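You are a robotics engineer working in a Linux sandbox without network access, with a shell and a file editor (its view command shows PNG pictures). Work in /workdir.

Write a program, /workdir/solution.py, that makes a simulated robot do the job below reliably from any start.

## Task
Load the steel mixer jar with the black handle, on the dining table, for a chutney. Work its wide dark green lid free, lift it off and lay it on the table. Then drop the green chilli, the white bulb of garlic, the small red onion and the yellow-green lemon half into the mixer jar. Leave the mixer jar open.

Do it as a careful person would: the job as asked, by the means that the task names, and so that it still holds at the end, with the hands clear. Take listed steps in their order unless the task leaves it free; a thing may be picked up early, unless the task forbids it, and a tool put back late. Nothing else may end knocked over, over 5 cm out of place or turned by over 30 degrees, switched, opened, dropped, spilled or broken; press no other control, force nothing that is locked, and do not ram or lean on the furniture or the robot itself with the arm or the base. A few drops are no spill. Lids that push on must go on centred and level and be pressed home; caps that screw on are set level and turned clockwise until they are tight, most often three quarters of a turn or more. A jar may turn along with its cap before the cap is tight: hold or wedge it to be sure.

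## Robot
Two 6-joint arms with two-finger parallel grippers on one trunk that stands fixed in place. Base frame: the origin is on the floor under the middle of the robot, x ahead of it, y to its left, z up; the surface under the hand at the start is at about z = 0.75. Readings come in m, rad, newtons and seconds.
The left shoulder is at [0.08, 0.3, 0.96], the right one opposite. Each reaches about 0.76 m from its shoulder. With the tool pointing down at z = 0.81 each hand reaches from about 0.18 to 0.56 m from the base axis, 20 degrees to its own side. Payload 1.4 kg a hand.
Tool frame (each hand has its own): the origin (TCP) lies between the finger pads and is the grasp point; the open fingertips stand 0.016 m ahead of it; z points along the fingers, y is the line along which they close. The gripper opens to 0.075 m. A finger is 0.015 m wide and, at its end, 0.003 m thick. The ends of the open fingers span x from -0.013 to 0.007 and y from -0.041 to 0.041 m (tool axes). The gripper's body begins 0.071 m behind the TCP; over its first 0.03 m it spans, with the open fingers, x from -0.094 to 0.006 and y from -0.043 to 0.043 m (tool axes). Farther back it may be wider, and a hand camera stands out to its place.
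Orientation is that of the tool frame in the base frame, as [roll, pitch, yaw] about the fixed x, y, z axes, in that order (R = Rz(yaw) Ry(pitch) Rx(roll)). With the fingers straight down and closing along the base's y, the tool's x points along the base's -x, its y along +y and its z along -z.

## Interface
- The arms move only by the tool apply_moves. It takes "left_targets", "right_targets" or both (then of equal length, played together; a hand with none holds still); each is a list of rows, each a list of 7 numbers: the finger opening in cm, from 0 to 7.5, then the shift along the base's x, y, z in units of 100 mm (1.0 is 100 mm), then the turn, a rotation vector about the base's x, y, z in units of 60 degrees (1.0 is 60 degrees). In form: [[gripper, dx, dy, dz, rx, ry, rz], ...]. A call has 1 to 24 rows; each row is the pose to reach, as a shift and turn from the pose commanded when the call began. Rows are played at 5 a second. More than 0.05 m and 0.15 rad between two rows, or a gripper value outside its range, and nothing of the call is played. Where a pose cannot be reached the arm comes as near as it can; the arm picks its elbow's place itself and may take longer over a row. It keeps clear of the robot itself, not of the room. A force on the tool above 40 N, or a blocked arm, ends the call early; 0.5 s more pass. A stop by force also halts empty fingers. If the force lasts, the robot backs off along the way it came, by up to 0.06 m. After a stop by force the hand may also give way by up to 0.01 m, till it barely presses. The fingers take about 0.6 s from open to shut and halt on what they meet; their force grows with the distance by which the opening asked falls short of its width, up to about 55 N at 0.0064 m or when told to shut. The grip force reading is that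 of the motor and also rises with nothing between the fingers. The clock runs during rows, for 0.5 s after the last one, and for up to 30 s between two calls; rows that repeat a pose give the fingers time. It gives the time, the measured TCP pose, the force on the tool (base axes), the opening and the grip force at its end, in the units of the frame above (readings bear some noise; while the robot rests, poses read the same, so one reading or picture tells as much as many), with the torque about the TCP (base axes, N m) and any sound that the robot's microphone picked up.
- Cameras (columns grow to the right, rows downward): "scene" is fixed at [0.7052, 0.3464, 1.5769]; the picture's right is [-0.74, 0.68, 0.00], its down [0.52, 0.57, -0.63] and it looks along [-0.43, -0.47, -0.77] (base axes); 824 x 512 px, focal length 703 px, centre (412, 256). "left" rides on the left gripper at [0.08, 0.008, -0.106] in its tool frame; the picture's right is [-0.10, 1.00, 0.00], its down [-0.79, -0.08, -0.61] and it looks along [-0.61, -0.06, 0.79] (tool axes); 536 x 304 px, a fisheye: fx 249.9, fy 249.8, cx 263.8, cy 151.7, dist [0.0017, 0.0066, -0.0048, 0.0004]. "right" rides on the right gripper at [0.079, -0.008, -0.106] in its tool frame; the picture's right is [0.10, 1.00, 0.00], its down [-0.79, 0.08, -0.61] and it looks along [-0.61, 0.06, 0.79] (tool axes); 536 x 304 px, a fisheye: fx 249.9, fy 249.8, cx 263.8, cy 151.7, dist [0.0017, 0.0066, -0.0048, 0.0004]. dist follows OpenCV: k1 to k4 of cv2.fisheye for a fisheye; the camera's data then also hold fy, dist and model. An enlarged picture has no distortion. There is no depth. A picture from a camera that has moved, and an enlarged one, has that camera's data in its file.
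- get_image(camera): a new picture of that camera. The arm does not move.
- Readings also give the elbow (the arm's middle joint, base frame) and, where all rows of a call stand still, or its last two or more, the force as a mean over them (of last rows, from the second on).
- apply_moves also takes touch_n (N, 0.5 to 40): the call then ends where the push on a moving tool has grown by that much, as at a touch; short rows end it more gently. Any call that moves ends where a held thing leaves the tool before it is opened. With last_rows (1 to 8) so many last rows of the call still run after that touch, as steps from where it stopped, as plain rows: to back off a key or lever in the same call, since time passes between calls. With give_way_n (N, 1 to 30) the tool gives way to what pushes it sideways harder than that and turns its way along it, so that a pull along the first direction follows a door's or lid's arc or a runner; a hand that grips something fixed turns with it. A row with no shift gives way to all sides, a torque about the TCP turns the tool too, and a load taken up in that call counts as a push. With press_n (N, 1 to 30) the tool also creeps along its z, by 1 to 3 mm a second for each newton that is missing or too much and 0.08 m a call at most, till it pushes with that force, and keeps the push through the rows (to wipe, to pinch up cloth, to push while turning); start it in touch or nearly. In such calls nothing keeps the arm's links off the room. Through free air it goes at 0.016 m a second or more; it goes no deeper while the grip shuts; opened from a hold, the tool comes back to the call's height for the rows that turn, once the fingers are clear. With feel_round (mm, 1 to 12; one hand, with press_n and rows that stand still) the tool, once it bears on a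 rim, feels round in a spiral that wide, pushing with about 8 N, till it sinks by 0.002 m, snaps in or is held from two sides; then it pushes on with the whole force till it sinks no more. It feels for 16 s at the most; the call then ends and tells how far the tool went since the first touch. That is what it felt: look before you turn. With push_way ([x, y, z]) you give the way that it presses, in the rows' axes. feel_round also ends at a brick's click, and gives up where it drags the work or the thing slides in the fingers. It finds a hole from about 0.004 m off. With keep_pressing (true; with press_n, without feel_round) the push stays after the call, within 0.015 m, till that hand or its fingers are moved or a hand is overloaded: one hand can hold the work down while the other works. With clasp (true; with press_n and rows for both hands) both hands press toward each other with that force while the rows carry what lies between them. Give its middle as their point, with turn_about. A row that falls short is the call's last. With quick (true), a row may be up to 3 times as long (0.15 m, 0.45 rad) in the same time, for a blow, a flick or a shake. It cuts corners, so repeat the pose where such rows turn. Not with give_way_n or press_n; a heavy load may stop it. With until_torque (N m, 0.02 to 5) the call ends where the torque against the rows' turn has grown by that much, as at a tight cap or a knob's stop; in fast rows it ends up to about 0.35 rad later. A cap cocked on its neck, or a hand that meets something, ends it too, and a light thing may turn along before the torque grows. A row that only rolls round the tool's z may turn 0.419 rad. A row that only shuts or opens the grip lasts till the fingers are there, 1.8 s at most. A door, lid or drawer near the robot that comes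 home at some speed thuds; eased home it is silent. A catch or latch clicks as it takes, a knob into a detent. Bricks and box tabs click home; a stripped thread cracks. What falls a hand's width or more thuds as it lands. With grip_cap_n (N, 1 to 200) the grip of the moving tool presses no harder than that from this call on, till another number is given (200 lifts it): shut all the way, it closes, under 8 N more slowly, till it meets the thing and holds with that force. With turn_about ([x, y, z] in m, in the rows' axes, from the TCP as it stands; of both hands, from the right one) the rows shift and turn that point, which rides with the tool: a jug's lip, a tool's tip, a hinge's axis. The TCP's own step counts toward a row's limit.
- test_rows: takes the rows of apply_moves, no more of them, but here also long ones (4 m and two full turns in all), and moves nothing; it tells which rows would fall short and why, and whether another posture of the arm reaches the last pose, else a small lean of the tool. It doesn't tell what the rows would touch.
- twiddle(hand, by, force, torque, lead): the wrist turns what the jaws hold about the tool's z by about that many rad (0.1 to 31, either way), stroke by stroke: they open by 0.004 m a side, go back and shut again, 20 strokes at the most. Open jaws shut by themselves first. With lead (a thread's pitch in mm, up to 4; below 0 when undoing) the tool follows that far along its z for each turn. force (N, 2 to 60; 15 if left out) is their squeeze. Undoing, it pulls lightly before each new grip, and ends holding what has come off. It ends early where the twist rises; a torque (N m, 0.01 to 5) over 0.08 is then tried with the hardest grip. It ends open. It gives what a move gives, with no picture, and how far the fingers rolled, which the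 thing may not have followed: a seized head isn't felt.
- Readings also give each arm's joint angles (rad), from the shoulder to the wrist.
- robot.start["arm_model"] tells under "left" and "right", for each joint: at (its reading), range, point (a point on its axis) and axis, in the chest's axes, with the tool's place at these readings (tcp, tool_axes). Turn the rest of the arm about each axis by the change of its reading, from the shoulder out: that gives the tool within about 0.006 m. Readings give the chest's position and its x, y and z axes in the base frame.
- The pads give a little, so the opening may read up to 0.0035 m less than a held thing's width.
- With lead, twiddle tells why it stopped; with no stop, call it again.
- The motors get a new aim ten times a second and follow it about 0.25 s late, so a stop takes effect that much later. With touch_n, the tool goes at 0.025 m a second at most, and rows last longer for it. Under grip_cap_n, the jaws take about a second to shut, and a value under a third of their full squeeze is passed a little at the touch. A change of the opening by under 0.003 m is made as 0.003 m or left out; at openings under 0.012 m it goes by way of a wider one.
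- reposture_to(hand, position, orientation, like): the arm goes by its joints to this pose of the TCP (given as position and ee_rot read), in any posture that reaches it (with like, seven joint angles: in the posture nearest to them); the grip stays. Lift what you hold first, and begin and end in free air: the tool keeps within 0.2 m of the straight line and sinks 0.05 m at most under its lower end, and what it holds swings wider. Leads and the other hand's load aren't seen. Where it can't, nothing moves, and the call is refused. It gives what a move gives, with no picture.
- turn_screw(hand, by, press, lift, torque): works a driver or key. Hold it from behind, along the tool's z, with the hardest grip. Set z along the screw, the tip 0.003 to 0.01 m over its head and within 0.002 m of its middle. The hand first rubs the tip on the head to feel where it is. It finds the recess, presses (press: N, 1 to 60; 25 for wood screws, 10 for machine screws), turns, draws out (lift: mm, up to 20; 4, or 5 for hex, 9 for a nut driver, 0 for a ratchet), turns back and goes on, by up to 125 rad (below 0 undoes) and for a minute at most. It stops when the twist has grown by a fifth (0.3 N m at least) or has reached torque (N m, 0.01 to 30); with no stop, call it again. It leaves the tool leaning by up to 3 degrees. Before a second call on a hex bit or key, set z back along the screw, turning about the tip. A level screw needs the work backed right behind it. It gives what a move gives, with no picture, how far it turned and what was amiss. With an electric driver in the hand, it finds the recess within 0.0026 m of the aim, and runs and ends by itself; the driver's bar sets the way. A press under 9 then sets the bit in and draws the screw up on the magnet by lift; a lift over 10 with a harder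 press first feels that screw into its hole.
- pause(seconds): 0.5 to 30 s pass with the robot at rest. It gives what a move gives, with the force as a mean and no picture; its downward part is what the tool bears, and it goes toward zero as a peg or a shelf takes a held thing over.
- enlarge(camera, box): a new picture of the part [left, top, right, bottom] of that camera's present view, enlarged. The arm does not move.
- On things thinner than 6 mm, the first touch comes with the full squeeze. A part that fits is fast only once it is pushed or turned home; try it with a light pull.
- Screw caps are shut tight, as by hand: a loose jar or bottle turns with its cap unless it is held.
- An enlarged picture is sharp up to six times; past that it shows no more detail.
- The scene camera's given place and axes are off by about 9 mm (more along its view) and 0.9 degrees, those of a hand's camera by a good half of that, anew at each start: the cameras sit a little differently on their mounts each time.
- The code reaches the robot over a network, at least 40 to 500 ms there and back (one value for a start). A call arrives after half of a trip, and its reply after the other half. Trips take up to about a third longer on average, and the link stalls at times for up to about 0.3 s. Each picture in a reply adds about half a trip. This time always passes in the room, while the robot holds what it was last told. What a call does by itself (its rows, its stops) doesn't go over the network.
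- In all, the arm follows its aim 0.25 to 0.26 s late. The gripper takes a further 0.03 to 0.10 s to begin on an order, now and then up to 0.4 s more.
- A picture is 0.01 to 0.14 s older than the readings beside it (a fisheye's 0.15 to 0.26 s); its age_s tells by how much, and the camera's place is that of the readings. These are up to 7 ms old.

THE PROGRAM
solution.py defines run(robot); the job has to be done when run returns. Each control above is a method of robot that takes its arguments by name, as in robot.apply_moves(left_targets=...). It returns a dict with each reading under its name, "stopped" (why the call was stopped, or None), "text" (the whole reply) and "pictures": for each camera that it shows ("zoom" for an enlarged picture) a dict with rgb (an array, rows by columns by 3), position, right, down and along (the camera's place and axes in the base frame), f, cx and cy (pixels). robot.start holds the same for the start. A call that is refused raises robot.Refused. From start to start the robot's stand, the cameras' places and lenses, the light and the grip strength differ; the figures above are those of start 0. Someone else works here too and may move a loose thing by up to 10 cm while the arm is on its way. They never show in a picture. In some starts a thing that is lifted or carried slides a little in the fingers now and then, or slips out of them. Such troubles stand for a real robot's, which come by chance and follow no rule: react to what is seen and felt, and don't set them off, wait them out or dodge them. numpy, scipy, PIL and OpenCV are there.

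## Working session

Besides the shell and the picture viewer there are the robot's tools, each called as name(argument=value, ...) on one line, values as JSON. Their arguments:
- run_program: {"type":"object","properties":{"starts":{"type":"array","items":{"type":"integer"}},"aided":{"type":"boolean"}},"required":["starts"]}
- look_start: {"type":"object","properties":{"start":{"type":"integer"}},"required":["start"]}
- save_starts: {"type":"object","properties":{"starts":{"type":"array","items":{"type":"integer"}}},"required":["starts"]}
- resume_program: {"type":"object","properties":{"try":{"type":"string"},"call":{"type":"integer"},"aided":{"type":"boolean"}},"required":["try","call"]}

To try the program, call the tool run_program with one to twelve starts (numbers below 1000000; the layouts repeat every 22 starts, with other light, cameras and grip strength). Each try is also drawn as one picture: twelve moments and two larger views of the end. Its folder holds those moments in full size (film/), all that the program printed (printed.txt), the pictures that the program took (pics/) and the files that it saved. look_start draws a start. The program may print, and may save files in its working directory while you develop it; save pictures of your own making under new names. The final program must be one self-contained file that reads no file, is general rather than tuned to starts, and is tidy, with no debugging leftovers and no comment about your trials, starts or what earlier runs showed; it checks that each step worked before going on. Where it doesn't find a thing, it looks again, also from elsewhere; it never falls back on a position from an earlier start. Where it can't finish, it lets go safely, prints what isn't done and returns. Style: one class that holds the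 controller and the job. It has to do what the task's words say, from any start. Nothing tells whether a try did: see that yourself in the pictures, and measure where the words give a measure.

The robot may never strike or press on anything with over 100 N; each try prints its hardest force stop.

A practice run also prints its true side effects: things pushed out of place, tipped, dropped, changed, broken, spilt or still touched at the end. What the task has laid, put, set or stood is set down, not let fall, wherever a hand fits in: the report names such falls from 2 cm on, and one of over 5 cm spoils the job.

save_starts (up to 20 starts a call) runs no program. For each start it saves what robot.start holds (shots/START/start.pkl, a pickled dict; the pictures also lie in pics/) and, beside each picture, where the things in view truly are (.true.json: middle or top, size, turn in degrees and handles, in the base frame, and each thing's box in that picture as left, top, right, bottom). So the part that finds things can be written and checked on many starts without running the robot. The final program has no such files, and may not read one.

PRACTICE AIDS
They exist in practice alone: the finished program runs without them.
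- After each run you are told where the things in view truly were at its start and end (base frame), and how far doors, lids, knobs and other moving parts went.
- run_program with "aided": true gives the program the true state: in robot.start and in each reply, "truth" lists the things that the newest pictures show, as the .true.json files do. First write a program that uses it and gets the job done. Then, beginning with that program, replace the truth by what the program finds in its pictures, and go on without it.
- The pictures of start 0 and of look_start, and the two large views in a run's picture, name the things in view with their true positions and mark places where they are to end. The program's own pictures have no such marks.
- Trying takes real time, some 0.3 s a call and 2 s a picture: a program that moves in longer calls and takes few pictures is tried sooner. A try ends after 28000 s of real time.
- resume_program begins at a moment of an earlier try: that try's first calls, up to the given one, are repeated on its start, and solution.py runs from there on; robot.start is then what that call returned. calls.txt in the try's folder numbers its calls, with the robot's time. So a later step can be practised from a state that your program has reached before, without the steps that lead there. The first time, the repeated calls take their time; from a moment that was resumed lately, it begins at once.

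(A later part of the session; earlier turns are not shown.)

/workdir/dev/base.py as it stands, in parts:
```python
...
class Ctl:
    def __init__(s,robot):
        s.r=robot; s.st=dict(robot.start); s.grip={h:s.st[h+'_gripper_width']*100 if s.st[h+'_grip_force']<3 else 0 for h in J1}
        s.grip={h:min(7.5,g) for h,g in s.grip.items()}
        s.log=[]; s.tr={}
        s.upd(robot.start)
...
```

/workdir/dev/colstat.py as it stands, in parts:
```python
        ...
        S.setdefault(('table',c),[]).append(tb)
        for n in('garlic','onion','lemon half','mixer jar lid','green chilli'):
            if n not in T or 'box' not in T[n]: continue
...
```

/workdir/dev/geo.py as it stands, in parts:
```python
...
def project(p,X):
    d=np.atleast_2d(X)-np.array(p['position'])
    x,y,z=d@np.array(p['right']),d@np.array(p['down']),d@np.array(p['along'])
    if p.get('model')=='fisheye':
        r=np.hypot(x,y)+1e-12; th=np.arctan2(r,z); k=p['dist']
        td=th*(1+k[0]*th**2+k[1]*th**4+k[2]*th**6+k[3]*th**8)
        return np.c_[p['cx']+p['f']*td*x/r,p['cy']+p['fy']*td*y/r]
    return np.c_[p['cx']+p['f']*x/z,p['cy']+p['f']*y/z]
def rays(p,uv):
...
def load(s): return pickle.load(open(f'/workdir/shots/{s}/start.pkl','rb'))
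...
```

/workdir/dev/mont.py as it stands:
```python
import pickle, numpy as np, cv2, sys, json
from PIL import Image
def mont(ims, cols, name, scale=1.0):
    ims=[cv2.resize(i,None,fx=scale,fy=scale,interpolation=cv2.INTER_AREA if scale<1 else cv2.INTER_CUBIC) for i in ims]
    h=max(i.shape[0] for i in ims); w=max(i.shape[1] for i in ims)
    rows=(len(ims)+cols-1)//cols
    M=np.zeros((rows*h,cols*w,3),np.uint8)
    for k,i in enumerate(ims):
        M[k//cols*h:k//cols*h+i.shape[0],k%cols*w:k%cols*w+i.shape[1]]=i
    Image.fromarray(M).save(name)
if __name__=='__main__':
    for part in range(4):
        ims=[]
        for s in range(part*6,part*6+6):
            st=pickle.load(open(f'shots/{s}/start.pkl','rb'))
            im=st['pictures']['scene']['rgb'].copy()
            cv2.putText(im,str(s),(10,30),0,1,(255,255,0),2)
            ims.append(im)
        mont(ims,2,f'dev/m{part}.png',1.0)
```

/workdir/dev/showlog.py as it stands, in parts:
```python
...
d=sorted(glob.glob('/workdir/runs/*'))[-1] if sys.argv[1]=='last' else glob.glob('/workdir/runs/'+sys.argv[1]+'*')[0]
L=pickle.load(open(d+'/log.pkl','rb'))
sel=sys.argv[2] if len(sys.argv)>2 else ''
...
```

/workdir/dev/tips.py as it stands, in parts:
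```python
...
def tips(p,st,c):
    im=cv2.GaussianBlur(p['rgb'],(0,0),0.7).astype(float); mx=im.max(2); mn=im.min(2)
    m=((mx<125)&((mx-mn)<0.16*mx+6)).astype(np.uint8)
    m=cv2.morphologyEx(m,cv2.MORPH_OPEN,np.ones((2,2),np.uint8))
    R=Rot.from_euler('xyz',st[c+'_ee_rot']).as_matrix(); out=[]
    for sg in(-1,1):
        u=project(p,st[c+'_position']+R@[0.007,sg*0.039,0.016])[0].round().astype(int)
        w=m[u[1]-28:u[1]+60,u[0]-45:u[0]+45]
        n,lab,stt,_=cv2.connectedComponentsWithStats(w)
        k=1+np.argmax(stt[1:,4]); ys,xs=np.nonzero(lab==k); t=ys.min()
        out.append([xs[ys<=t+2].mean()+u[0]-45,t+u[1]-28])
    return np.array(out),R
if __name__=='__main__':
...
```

View /workdir/dev/m1.png

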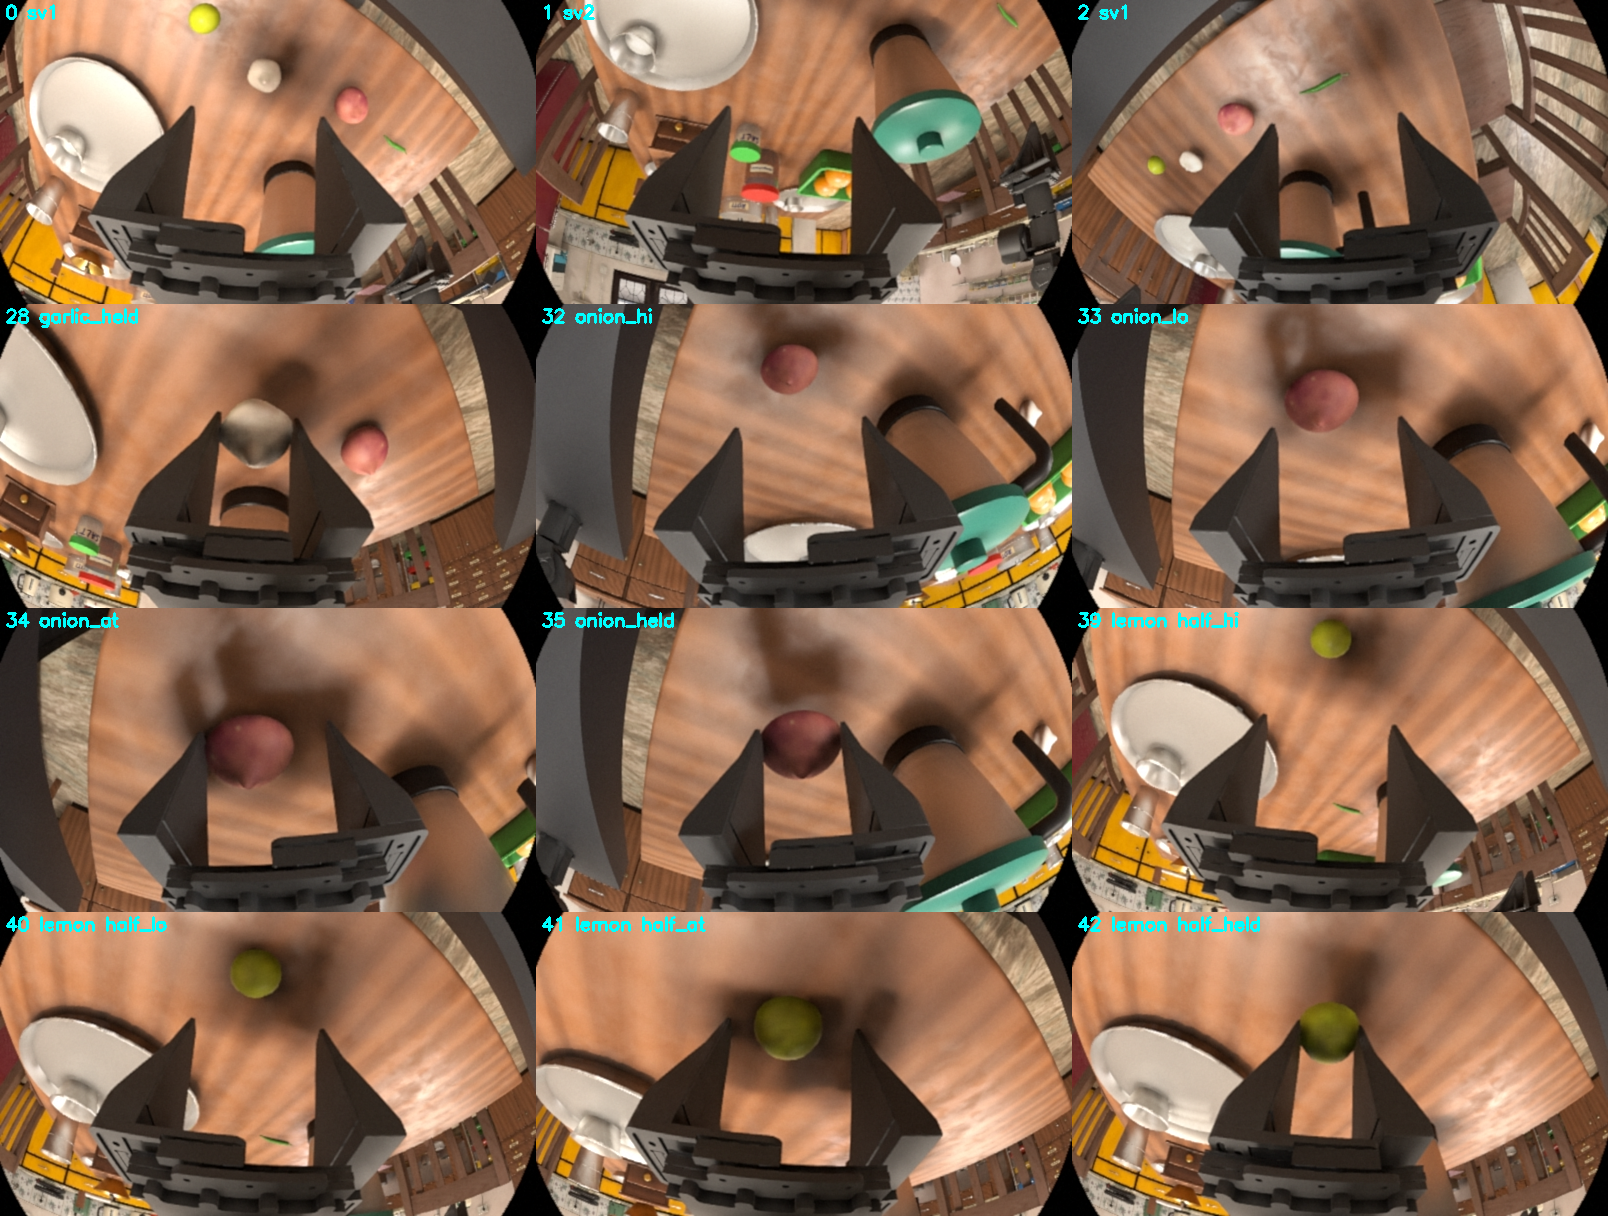

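```bash
cd /workdir; python3 - <<'E'
import re
s=open('dev/tips.py').read()
a=s.index('    im=cv2.Gauss'); b=s.index('    return np.array(out)')
s=s[:a]+'''    red=cv2.GaussianBlur(p['rgb'][:,:,0],(0,0),0.6)
    R=Rot.from_euler('xyz',st[c+'_ee_rot']).as_matrix(); out=[]
    for sg in(-1,1):
        u=project(p,st[c+'_position']+R@[0.007,sg*0.039,0.016])[0].round().astype(int)
        w=red[u[1]-28:u[1]+45,u[0]-35:u[0]+35]
        lo=np.percentile(w[-20:],15); hi=np.median(w[:25])
        n,lab,stt,_=cv2.connectedComponentsWithStats((w<0.55*lo+0.45*hi).astype(np.uint8))
        k=np.bincount(lab[-1][lab[-1]>0]).argmax(); ys,xs=np.nonzero(lab==k); t=ys.min()
        out.append([xs[ys<=t+2].mean()+u[0]-35,t+u[1]-28])
'''+s[b:]
open('dev/tips.py','w').write(s)
E
python3 dev/tips.py
```

```text
left med [  7.5  -0.2  15.5  -4.5 196.2 128.  329.5 116.5] 
   mad [5.3 2.5 4.9 0.4 4.7 5.2 4.2 5.2] 
   max [12.6  5.9 12.9  1.1 13.7 13.  12.5 13.5]
right med [  0.7   0.2  30.3   4.2 198.5 116.  325.1 126. ] 
   mad [13.5  6.9 27.9  0.9  9.6 11.1 16.9  7.4] 
   max [ 51.   14.6 119.1  16.4  31.5  24.   30.1  26. ]
```

```bash
cd /workdir; python3 - <<'E'
import sys; sys.path.insert(0,'dev')
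from geo import *
from PIL import Image
from scipy.optimize import least_squares
p=json.load(open('runs/003_start29/pics/001_zoom.json')); im=np.array(Image.open('runs/003_start29/zoom_a.png'))
t=np.linspace(0,2*np.pi,180)
def ring(r,z,c=(0.47,0.02)): return np.c_[c[0]+r*np.cos(t),c[1]+r*np.sin(t),np.full_like(t,z)]
def ext(r,z,off): u=project(p,ring(r,z))+off; return np.array([u[:,0].min(),u[:,0].max(),u[:,1].min(),u[:,1].max()])
# image offset from the lemon (flat side on the table at a known place)
u=project(p,ring(0.02,0.75,(0.28,-0.22))); off=np.array([160-(u[:,0].min()+u[:,0].max())/2,101-u[:,1].max()]); print(off)
for n,obs in dict(footbot=(302,459,None,365),foottop=(301,459,None,332),lidtop=(255,493,28,163),skirt=(256,492,None,179),knobtop=(346,400,47,78),knobbase=(347,400,None,103)).items():
    k=[i for i in range(4) if obs[i] is not None]
    s=least_squares(lambda x:(ext(x[0],x[1],off+[x[2],0]))[k]-np.array([obs[i] for i in k]),[0.05,0.85,0]); print(n,s.x.round(4),s.fun.round(1))
for n,uv in dict(h0=(495,142),h1=(520,147),h2=(540,160),h3=(548,185),h4=(546,240),end=(543,274)).items():
    r=rays(p,np.array(uv)-off)[0]; o=np.array(p['position']); print(n,(o+r*(0.47-o[0])/r[0]-[0,0.02,0]).round(4))
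E
```

```text
[  6.32245835 -35.16274851]
footbot [0.0485 0.7569 1.0844] [ 0.  0. -0.]
foottop [0.0484 0.7823 1.5141] [-0. -0. -0.]
lidtop [0.0693 0.9216 1.0096] [ 0.3 -0.3 -0.6  0.5]
skirt [0.0692 0.9108 0.5708] [0. 0. 0.]
knobtop [0.0158 0.9429 0.6688] [-0.1  0.1  0.2 -0.2]
knobbase [0.0155 0.925  0.4414] [0. 0. 0.]
h0 [0.47   0.0752 0.9036]
h1 [0.47   0.0904 0.9036]
h2 [0.47   0.1026 0.8971]
h3 [0.47   0.1077 0.8804]
h4 [0.47   0.1069 0.8401]
end [0.47   0.1054 0.8142]
```

```bash
cd /workdir; mkdir -p src; cat > src/00_head.py <<'E'
"""Open the mixer jar, lay its lid on the table and drop the four chutney ingredients in."""
from types import SimpleNamespace

import cv2
import numpy as np
from scipy.spatial.transform import Rotation

UP = np.array([0.0, 0.0, 1.0])
HANDS = ("left", "right")
TABLE = 0.75

# The jar and its lid, in metres: radii, and heights over the table.
FOOT_RADIUS, FOOT_LOW, FOOT_HIGH = 0.0485, 0.006, 0.031
RIM_RADIUS, RIM_HIGH = 0.0635, 0.168
HANDLE_OUT, HANDLE_RADIUS, HANDLE_LOW, HANDLE_HIGH = 0.109, 0.009, 0.060, 0.152
LID_RADIUS, LID_SKIRT, LID_HIGH = 0.0693, 0.011, 0.171
# The knob's heights count from the lid's upper edge.
KNOB_RADIUS, KNOB_LOW, KNOB_HIGH = 0.0156, 0.003, 0.021

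# The ingredients in the order of loading: radius of the outline, height of the middle,
# height of the fingertips and finger opening for the grasp, and the squeeze in newtons.
FOODS = {
    "chilli": SimpleNamespace(radius=0.034, middle=0.005, tips=0.0, opening=0.04, squeeze=12),
    "garlic": SimpleNamespace(radius=0.021, middle=0.017, tips=0.006, opening=0.075, squeeze=15),
    "onion": SimpleNamespace(radius=0.025, middle=0.022, tips=0.008, opening=0.075, squeeze=15),
    "lemon": SimpleNamespace(radius=0.019, middle=0.004, tips=0.0, opening=0.065, squeeze=12),
}


class Unfinished(Exception):
    """A step could not be done."""


class ChutneyLoader:
E
cat > src/20_vision.py <<'E'
    # ------------------------------------------------------------------ cameras

    def view(self, camera, picture):
        """A picture with its corrected camera pose, colour maps and the mask of its usable pixels."""
        rgb = picture["rgb"]
        view = SimpleNamespace(
            camera=camera, rgb=rgb, origin=np.array(picture["position"], float),
            axes=np.array([picture["right"], picture["down"], picture["along"]], float),
            focal=np.array([picture["f"], picture.get("fy", picture["f"])]),
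            centre=np.array([picture["cx"], picture["cy"]]), dist=picture.get("dist"))
        rows, columns = np.indices(rgb.shape[:2])
        view.rays = self.rays(view, np.dstack([columns, rows]))
        view.usable = np.ones(rgb.shape[:2], bool)
        if camera in HANDS:
            view.origin += self.pose(camera)[1] @ self.mount[camera]
            view.usable = ~self.hand_mask(view) & (view.rays @ view.axes[2] > np.cos(1.08))
        log = np.log(cv2.GaussianBlur(rgb, (0, 0), 0.7).astype(np.float32) + 8)
        colour = np.dstack([log[..., 0] - log[..., 1], log[..., 2] - log[..., 1], log.mean(axis=2)])
        if camera not in self.wood:
            spots = self.on_level(view, view.rays, TABLE)
            near = (abs(spots[..., 0] - 0.37) < 0.1) & (abs(spots[..., 1]) < 0.3) & view.usable
            near &= colour[..., 0] > np.median(colour[near][:, 0])
            self.wood[camera] = np.median(colour[near], axis=0)
        view.red, view.blue, view.light = np.moveaxis(colour - self.wood[camera], 2, 0)
        return view

    @staticmethod
    def rays(view, pixels):
        flat = (np.asarray(pixels, float) - view.centre) / view.focal
        size = np.linalg.norm(flat, axis=-1, keepdims=True) + 1e-9
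        angle = np.arctan(size)
        if view.dist is not None:
            for _ in range(3):
                angle = size / np.polyval([*view.dist[::-1], 1], np.minimum(angle, 1.4) ** 2)
        return np.concatenate([flat / size * np.sin(angle), np.cos(angle)], axis=-1) @ view.axes

    @staticmethod
    def project(view, points):
        local = (np.asarray(points) - view.origin) @ view.axes.T
        size = np.linalg.norm(local[..., :2], axis=-1, keepdims=True) + 1e-9
        angle = np.minimum(np.arctan2(size, local[..., 2:]), 1.5)
        if view.dist is None:
            off_axis = np.tan(angle)
        else:
            off_axis = angle * np.polyval([*view.dist[::-1], 1], angle ** 2)
        return view.centre + view.focal * local[..., :2] / size * off_axis

    @staticmethod
    def on_level(view, rays, height):
        """Where rays meet a level below the camera; rays that do not sink land far away."""
        return view.origin + rays * (height - view.origin[2]) / np.minimum(rays[..., 2:], -0.01)

    def sample(self, view, image, points):
        """An image's values at points of the room, and which of those points the view shows."""
        pixels = self.project(view, points).astype(np.float32)
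        pixels = pixels.reshape(-1, pixels.shape[-2], 2)
        values = cv2.remap(image, pixels, None, cv2.INTER_LINEAR)
        shown = cv2.remap(view.usable.astype(np.uint8), pixels, None, cv2.INTER_NEAREST) > 0
        return values.reshape(points.shape[:-1]), shown.reshape(points.shape[:-1])

    def hand_mask(self, view):
        position, turn = self.pose(view.camera)
        half = self.width(view.camera) / 2
        mask = np.zeros(view.rgb.shape[:2], np.uint8)
        outlines = [[(0.006, y, -0.058) for y in np.linspace(-0.06, 0.06, 7)]
                    + [(0.03, y, -0.12) for y in (0.05, 0, -0.05)]]
        for side in (-1, 1):
            finger = [(0.007, 0, 0.016), (0.007, 0.003, 0.016), (0.007, 0.012, -0.02),
                      (0.007, 0.029, -0.05), (0.007, 0.02, -0.07), (-0.07, 0, -0.06), (-0.013, 0, 0.016)]
            outlines.append([(x, side * (half + y), z) for x, y, z in finger])
        for outline in outlines:
            pixels = self.project(view, position + np.array(outline) @ turn.T)
            cv2.fillPoly(mask, [pixels.round().astype(np.int32)], 1)
        return cv2.dilate(mask, np.ones((7, 7), np.uint8)) > 0

    def calibrate(self, view):
        """Correct a hand camera's place by its open fingertips, seen against the table."""
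        position, turn = self.pose(view.camera)
        half = self.width(view.camera) / 2 + 0.0015
        tips = position + np.array([[0.007, -half, 0.016], [0.007, half, 0.016]]) @ turn.T
        red = cv2.GaussianBlur(view.rgb[..., 0], (0, 0), 0.6)
        found = []
        for column, row in self.project(view, tips).round().astype(int):
            window = red[row - 30:row + 45, column - 35:column + 35]
            level = 0.55 * np.percentile(window[-20:], 15) + 0.45 * np.percentile(window[:25], 20)
            labels = cv2.connectedComponents((window < level).astype(np.uint8))[1]
            if not labels[-1].any():
                return False
            rows, columns = np.nonzero(labels == np.bincount(labels[-1][labels[-1] > 0]).argmax())
            top = columns[rows <= rows.min() + 2]
            if rows.min() == 0 or np.ptp(top) > 9:
                return False
            found.append([top.mean() + column - 35, rows.min() + row - 30])
        across = [np.eye(3) - np.outer(ray, ray) for ray in self.rays(view, found)]
        origin = np.linalg.solve(sum(across), sum(a @ tip for a, tip in zip(across, tips)))
        misfit = np.linalg.norm(across[0] @ (tips[0] - origin))
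        mount = self.mount[view.camera] + turn.T @ (origin - view.origin)
        if misfit > 0.0015 or np.linalg.norm(mount) > 0.025:
            return False
        self.mount[view.camera] = mount
        return True

    # ------------------------------------------------------------------ finding the food

    @staticmethod
    def likeness(view, name):
        """How much each pixel has a thing's colour, from about 0 on the wood to about 1 on the thing."""
        red, blue = view.red, view.blue
        if name == "chilli":
            return np.minimum(-red / 0.6, -(red + blue) / 0.7) * (blue < 0.05) * (red - 0.6 * blue < -0.02)
        if name == "garlic":
            return np.minimum(-red / 0.3, 1.2) * (red > -0.5) * (blue > -0.1) - 3 * np.clip(red + blue, -0.05, 0.2)
        if name == "onion":
            return np.minimum((red + blue) / 0.3, (blue + 0.05) / 0.12)
        if name == "lemon":
            return np.minimum(-(red + blue) / 1.0, -red / 0.2) * (red > -0.56)
        return np.minimum(-red - 0.38, blue - 0.25 * red + 0.05) / 0.3

    def find_food(self, view, name):
        """Places on the table where a view shows this food, the most convincing first."""
        food = FOODS[name]
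        level = TABLE + food.middle
        spots = self.on_level(view, view.rays, level)
        region = view.usable & (abs(spots[..., 0] - 0.43) < 0.3) & (abs(spots[..., 1]) < 0.55)
        likeness = self.likeness(view, name).astype(np.float32)
        pixel_angle = np.linalg.norm(np.cross(np.gradient(view.rays, axis=0), np.gradient(view.rays, axis=1)), axis=2)
        ring = np.ones((5, 5), np.uint8)
        found = []
        for threshold in np.arange(0.25, 1.2, 0.1):
            mask = ((likeness > threshold) & region).astype(np.uint8)
            if name != "chilli":
                mask = cv2.morphologyEx(mask, cv2.MORPH_OPEN, np.ones((3, 3), np.uint8))
            for outline in cv2.findContours(mask, cv2.RETR_EXTERNAL, cv2.CHAIN_APPROX_SIMPLE)[0]:
                if not 15 < cv2.contourArea(outline) < 12000:
                    continue
                left, top, wide, high = cv2.boundingRect(outline)
                box = np.s_[max(top - 4, 0):top + high + 4, max(left - 4, 0):left + wide + 4]
                blob = np.zeros(mask.shape, np.uint8)
                blob = cv2.drawContours(blob, [outline], 0, 1, -1)[box]
                around = cv2.dilate(blob, ring) > blob
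                edge = blob > cv2.erode(blob, ring)
                step = np.median(likeness[box][edge]) - np.percentile(likeness[box][around], 60)
                whole = region[box][around].mean() * (min(left, top) > 0)
                rays, weights = view.rays[box][blob > 0], pixel_angle[box][blob > 0]
                sighting = self.measure(view, name, rays, weights)
                sighting.score *= np.clip(step / 0.35, 0, 2) * whole ** 3
                if sighting.score > 0.2:
                    found.append(sighting)
        best = []
        for sighting in sorted(found, key=lambda s: -s.score):
            if all(np.linalg.norm(sighting.place - other.place) > 0.03 for other in best):
                best.append(sighting)
        return best

    def measure(self, view, name, rays, weights):
        """Place and heading of a blob, scored by how well its size and shape suit this food."""
        food = FOODS[name]
        sight = np.average(rays, axis=0, weights=weights)
        sight /= np.linalg.norm(sight)
        place = self.on_level(view, sight, TABLE + food.middle)
        distance = np.linalg.norm(place - view.origin)
        radius = distance * np.sqrt(weights.sum() / np.pi)
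        if name == "chilli":
            spots = self.on_level(view, rays, TABLE + food.middle)[:, :2]
            along = np.linalg.eigh(np.cov(spots.T))[1][:, 1]
            low, high = np.percentile((spots - place[:2]) @ along, [1, 99])
            misfits = [np.log((high - low) / 0.06) / 0.3, np.log(radius / 0.013) / 0.3]
            heading = np.arctan2(along[1], along[0])
        else:
            spread = distance * 2 * np.sqrt(np.linalg.eigvalsh(np.cov(rays.T, aweights=weights))[2])
            misfits = [np.log(radius / food.radius) / 0.2, np.log(spread / radius) / 0.25]
            heading = None
        score = np.exp(-0.5 * np.sum(np.square(misfits)))
        return SimpleNamespace(place=place, heading=heading, score=score, distance=distance, radius=radius)

E
cat > dev/offline.py <<'E'
import sys,glob,pickle,numpy as np; sys.path.insert(0,'/workdir/dev')
from mont import mont
import cv2
np.set_printoptions(precision=1,suppress=True,linewidth=200)
src=''.join(open(f).read() for f in sorted(glob.glob('/workdir/src/*.py')))
exec(compile(src,'all','exec'))
NAMES={'chilli':'green chilli','garlic':'garlic','onion':'onion','lemon':'lemon half'}
class Off(ChutneyLoader):
    def __init__(s): s.mount={h:np.zeros(3) for h in HANDS}; s.wood={}; s.state={}; s.random=np.random.default_rng(0); s.held={h:None for h in HANDS}
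    def pose(s,h): return np.array(s.state[h+'_position']),Rotation.from_euler('xyz',s.state[h+'_ee_rot']).as_matrix()
    def width(s,h): return s.state[h+'_gripper_width']
def replay(run):
    o=Off(); L=pickle.load(open(run+'/log.pkl','rb')); cal=set()
    for e in L:
        o.state=e['st']; c=e['cam']
        if c=='scene' and e['pic']['f']>1100: continue
        v=o.view(c,e['pic'])
        if c in HANDS and c not in cal:
            if o.calibrate(v): cal.add(c); v=o.view(c,e['pic'])
            else: print('calibration failed',run,c,e['tag'])
        yield o,v,e,{t['name']:t for t in e['truth'] or []}
E
cat > dev/t_food.py <<'E'
from offline import *
ims=[]
for run in sorted(glob.glob('/workdir/runs/006*')):
    for o,v,e,T in replay(run):
        if e['tag']=='sv1': print(run[-7:],e['cam'],'mount',o.mount[e['cam']]*1000)
        for n,tn in NAMES.items():
            if e['tag'] in('sv1',tn+'_hi',tn+'_lo',tn+'_at') and tn in T:
                f=o.find_food(v,n)
                print('  ',e['tag'],n,[(((s.place-T[tn]['centre'])[:2]*1000).round().tolist(),round(float(s.score),2),round(float(s.radius*1000),1)) for s in f])
        if e['tag'] in('sv1','green chilli_held','onion_lo'):
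            im=v.rgb.copy(); im[~v.usable]=im[~v.usable]//2+np.array([0,0,100],np.uint8); ims.append(im)
mont(ims[:6],3,'/workdir/dev/m1.png')
E
cd dev; python3 t_food.py
```

```text
calibration failed /workdir/runs/006_start0 right sv1
_start0 right mount [0. 0. 0.]
   sv1 chilli [([-20.0, -7.0], 1.41, 11.6)]
   sv1 garlic [([-11.0, -5.0], 1.66, 21.7)]
   sv1 onion [([-20.0, -11.0], 1.25, 23.7)]
   sv1 lemon [([-10.0, -7.0], 2.0, 19.0)]
calibration failed /workdir/runs/006_start0 left sv1
_start0 left mount [0. 0. 0.]
   sv1 chilli [([15.0, -26.0], 1.51, 12.2)]
   sv1 garlic []
   sv1 onion []
   sv1 lemon [([22.0, -60.0], 1.85, 19.7)]
   green chilli_hi chilli [([10.0, -17.0], 1.62, 12.2)]
   green chilli_lo chilli [([4.0, -12.0], 1.89, 12.0)]
   green chilli_at chilli [([-0.0, -6.0], 1.62, 11.1)]
   garlic_hi garlic [([-3.0, -5.0], 1.61, 21.6)]
   garlic_lo garlic [([-2.0, -8.0], 1.61, 20.8)]
   garlic_at garlic [([-1.0, -3.0], 0.54, 20.2)]
   onion_hi onion [([4.0, -30.0], 1.47, 26.2)]
   onion_lo onion [([-4.0, -26.0], 1.24, 24.2)]
   onion_at onion [([-5.0, -22.0], 0.94, 24.4)]
   lemon half_hi lemon [([-5.0, -4.0], 1.82, 19.7)]
   lemon half_lo lemon [([16.0, -47.0], 1.8, 19.4)]
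   lemon half_at lemon [([-3.0, -4.0], 1.23, 18.6)]
_start1 right mount [-4.2  5.1 -6. ]
   sv1 chilli [([3.0, -27.0], 1.3, 12.6)]
   sv1 garlic [([-4.0, -14.0], 1.12, 21.8)]
   sv1 onion [([-4.0, -22.0], 1.69, 24.0)]
   sv1 lemon [([-8.0, -12.0], 2.0, 19.0)]
_start1 left mount [ 1.  -0.5 -5.8]
   sv1 chilli [([6.0, -7.0], 1.97, 12.6)]
   sv1 garlic [([16.0, -21.0], 1.59, 20.8), ([213.0, 456.0], 0.79, 21.9)]
   sv1 onion [([7.0, -9.0], 1.21, 26.0)]
   sv1 lemon [([19.0, -27.0], 1.87, 18.6)]
   green chilli_hi chilli [([2.0, -5.0], 1.52, 12.3), ([368.0, -339.0], 1.28, 13.2)]
   green chilli_lo chilli [([-1.0, -5.0], 1.66, 11.9)]
   green chilli_at chilli [([-3.0, 2.0], 1.66, 11.6)]
   garlic_hi garlic [([-3.0, -8.0], 1.4, 21.8)]
   garlic_lo garlic [([-3.0, -6.0], 1.27, 20.9)]
   garlic_at garlic [([-2.0, -3.0], 0.64, 19.0)]
   onion_hi onion [([-4.0, -15.0], 1.89, 25.7)]
   onion_lo onion [([-4.0, -11.0], 1.72, 25.5)]
   onion_at onion [([-5.0, -9.0], 1.02, 24.3)]
   lemon half_hi lemon [([-7.0, -7.0], 1.72, 19.3)]
   lemon half_lo lemon [([-5.0, -5.0], 1.64, 19.2)]
   lemon half_at lemon [([-3.0, -4.0], 1.17, 18.8)]
_start2 right mount [5.8 2.4 2.7]
   sv1 chilli [([-9.0, -10.0], 1.32, 11.7)]
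   sv1 garlic [([4.0, -3.0], 1.34, 21.4)]
   sv1 onion []
   sv1 lemon [([7.0, -5.0], 1.99, 18.9)]
calibration failed /workdir/runs/006_start2 left sv1
_start2 left mount [0. 0. 0.]
   sv1 chilli [([13.0, -8.0], 1.93, 13.5)]
   sv1 garlic [([10.0, -26.0], 0.71, 20.0), ([215.0, 459.0], 0.55, 21.8)]
   sv1 onion []
   sv1 lemon [([11.0, -24.0], 1.89, 18.9)]
calibration failed /workdir/runs/006_start2 left h_far
   green chilli_hi chilli [([9.0, -8.0], 1.67, 11.8)]
   green chilli_lo chilli [([5.0, -6.0], 1.74, 12.5)]
   green chilli_at chilli [([0.0, -2.0], 1.64, 11.7), ([-160.0, -99.0], 0.25, 11.8)]
   garlic_hi garlic [([6.0, 0.0], 1.5, 21.8)]
   garlic_lo garlic [([2.0, 0.0], 1.41, 21.1)]
   garlic_at garlic [([1.0, 2.0], 0.85, 20.2)]
   onion_hi onion [([3.0, -19.0], 1.62, 25.1)]
   onion_lo onion [([-2.0, -15.0], 1.47, 25.4)]
   onion_at onion [([-4.0, -11.0], 0.93, 23.8)]
   lemon half_hi lemon [([2.0, -4.0], 1.78, 19.6)]
   lemon half_lo lemon [([-0.0, -3.0], 1.77, 19.6)]
   lemon half_at lemon [([-1.0, -1.0], 1.39, 19.2)]
```

View /workdir/dev/m1.png

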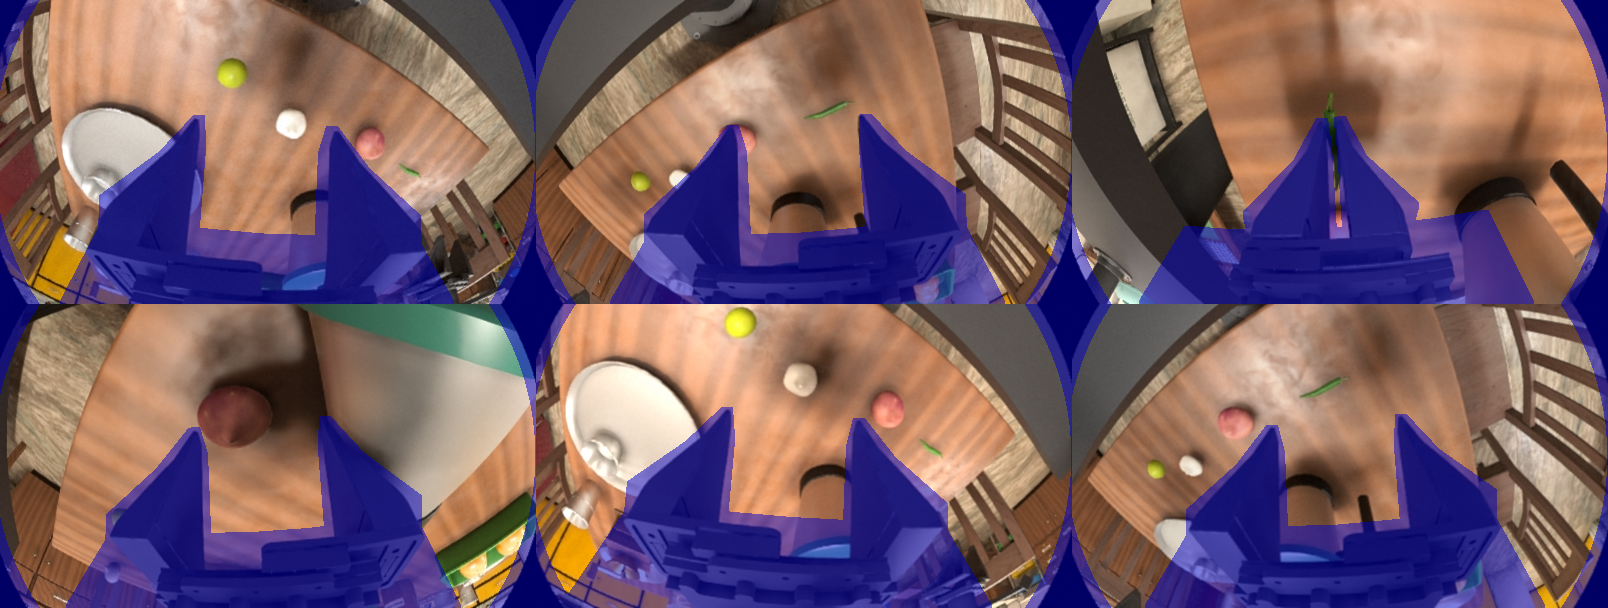

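```bash
cd /workdir/dev; cat > t_tip.py <<'E'
from offline import *
from geo import load
ims=[]
for run in sorted(glob.glob('/workdir/runs/006*')):
    L=pickle.load(open(run+'/log.pkl','rb')); st=load(int(run.split('start')[1]))
    for c in HANDS:
        e=[e for e in L if e['cam']==c and e['tag']=='sv1'][0]
        r=e['pic']['rgb'][85:175,160:370]
        ims.append(cv2.resize(r,None,fx=2.5,fy=2.5,interpolation=cv2.INTER_CUBIC))
mont(ims,3,'/workdir/dev/m1.png')
E
python3 t_tip.py
```

```text
(no output)
```

View /workdir/dev/m1.png

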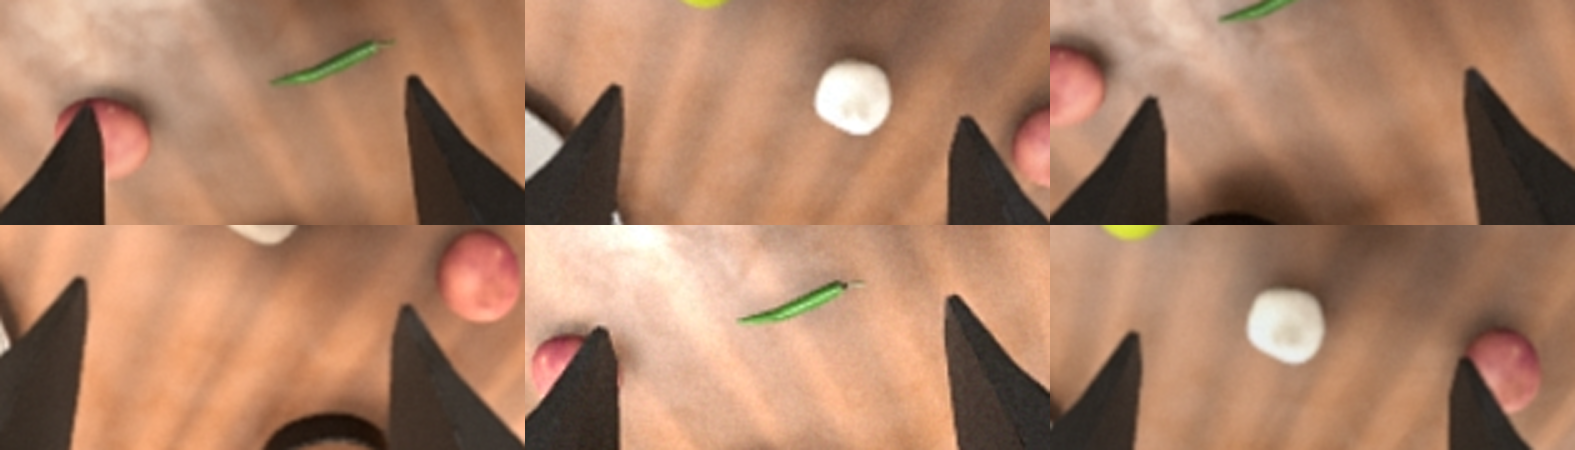

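```bash
cd /workdir/dev; cat > t_tip2.py <<'E'
from offline import *
from geo import load
ys=np.arange(-0.075,0.0751,0.0002); zs=np.arange(0.025,-0.075,-0.0002); xs=np.arange(0.02,-0.08,-0.0002)
A=[];B=[];M=[]
for s in range(40):
    st=load(s); o=Off(); o.state=st; c='left'
    v=o.view(c,st['pictures'][c])
    if not o.calibrate(v): continue
    M.append(o.mount[c]*1000)
    v=o.view(c,st['pictures'][c]); P,R=o.pose(c)
    g=np.stack(np.broadcast_arrays(0.007,ys[None],zs[:,None]),-1); A.append(o.sample(v,v.rgb[...,0].astype(np.float32),P+g@R.T)[0])
    g=np.stack(np.broadcast_arrays(xs[None],-0.0375,zs[:,None]),-1); B.append(o.sample(v,v.rgb[...,0].astype(np.float32),P+g@R.T)[0])
print(len(M),np.mean(M,0),np.std(M,0))
A=np.mean(A,0);B=np.mean(B,0)
for z in(0.016,0.014,0.01,0.005,0,-0.01,-0.02,-0.03,-0.04,-0.05):
    i=np.argmin(abs(zs-z)); g=np.gradient(A[i]); h=len(ys)//2; l=ys<-0.038; r=ys>0.038
    gb=np.gradient(B[i]); k=(xs<-0.002)
    print(z,'outer',round((ys[l][g[l].argmin()]+0.0375)*1000,1),round((ys[r][g[r].argmax()]-0.0375)*1000,1),'back x',round(xs[k][gb[k].argmax()]*1000,1))
mont([np.dstack([np.clip(X*1.4,0,255).astype(np.uint8)]*3) for X in(A,B)],2,'/workdir/dev/m1.png',0.8)
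E
python3 t_tip2.py
```

```text
40 [0.6 0.5 0.9] [5.  2.5 5.2]
0.016 outer -3.1 2.7 back x -5.2
0.014 outer -3.5 3.1 back x -4.8
0.01 outer -3.9 3.7 back x -9.8
0.005 outer -4.9 4.5 back x -13.8
0 outer -5.5 5.5 back x -17.4
-0.01 outer -7.5 7.5 back x -24.4
-0.02 outer -11.5 11.5 back x -31.6
-0.03 outer -15.9 15.7 back x -38.8
-0.04 outer -19.9 19.9 back x -44.6
-0.05 outer -24.3 23.1 back x -61.4
```

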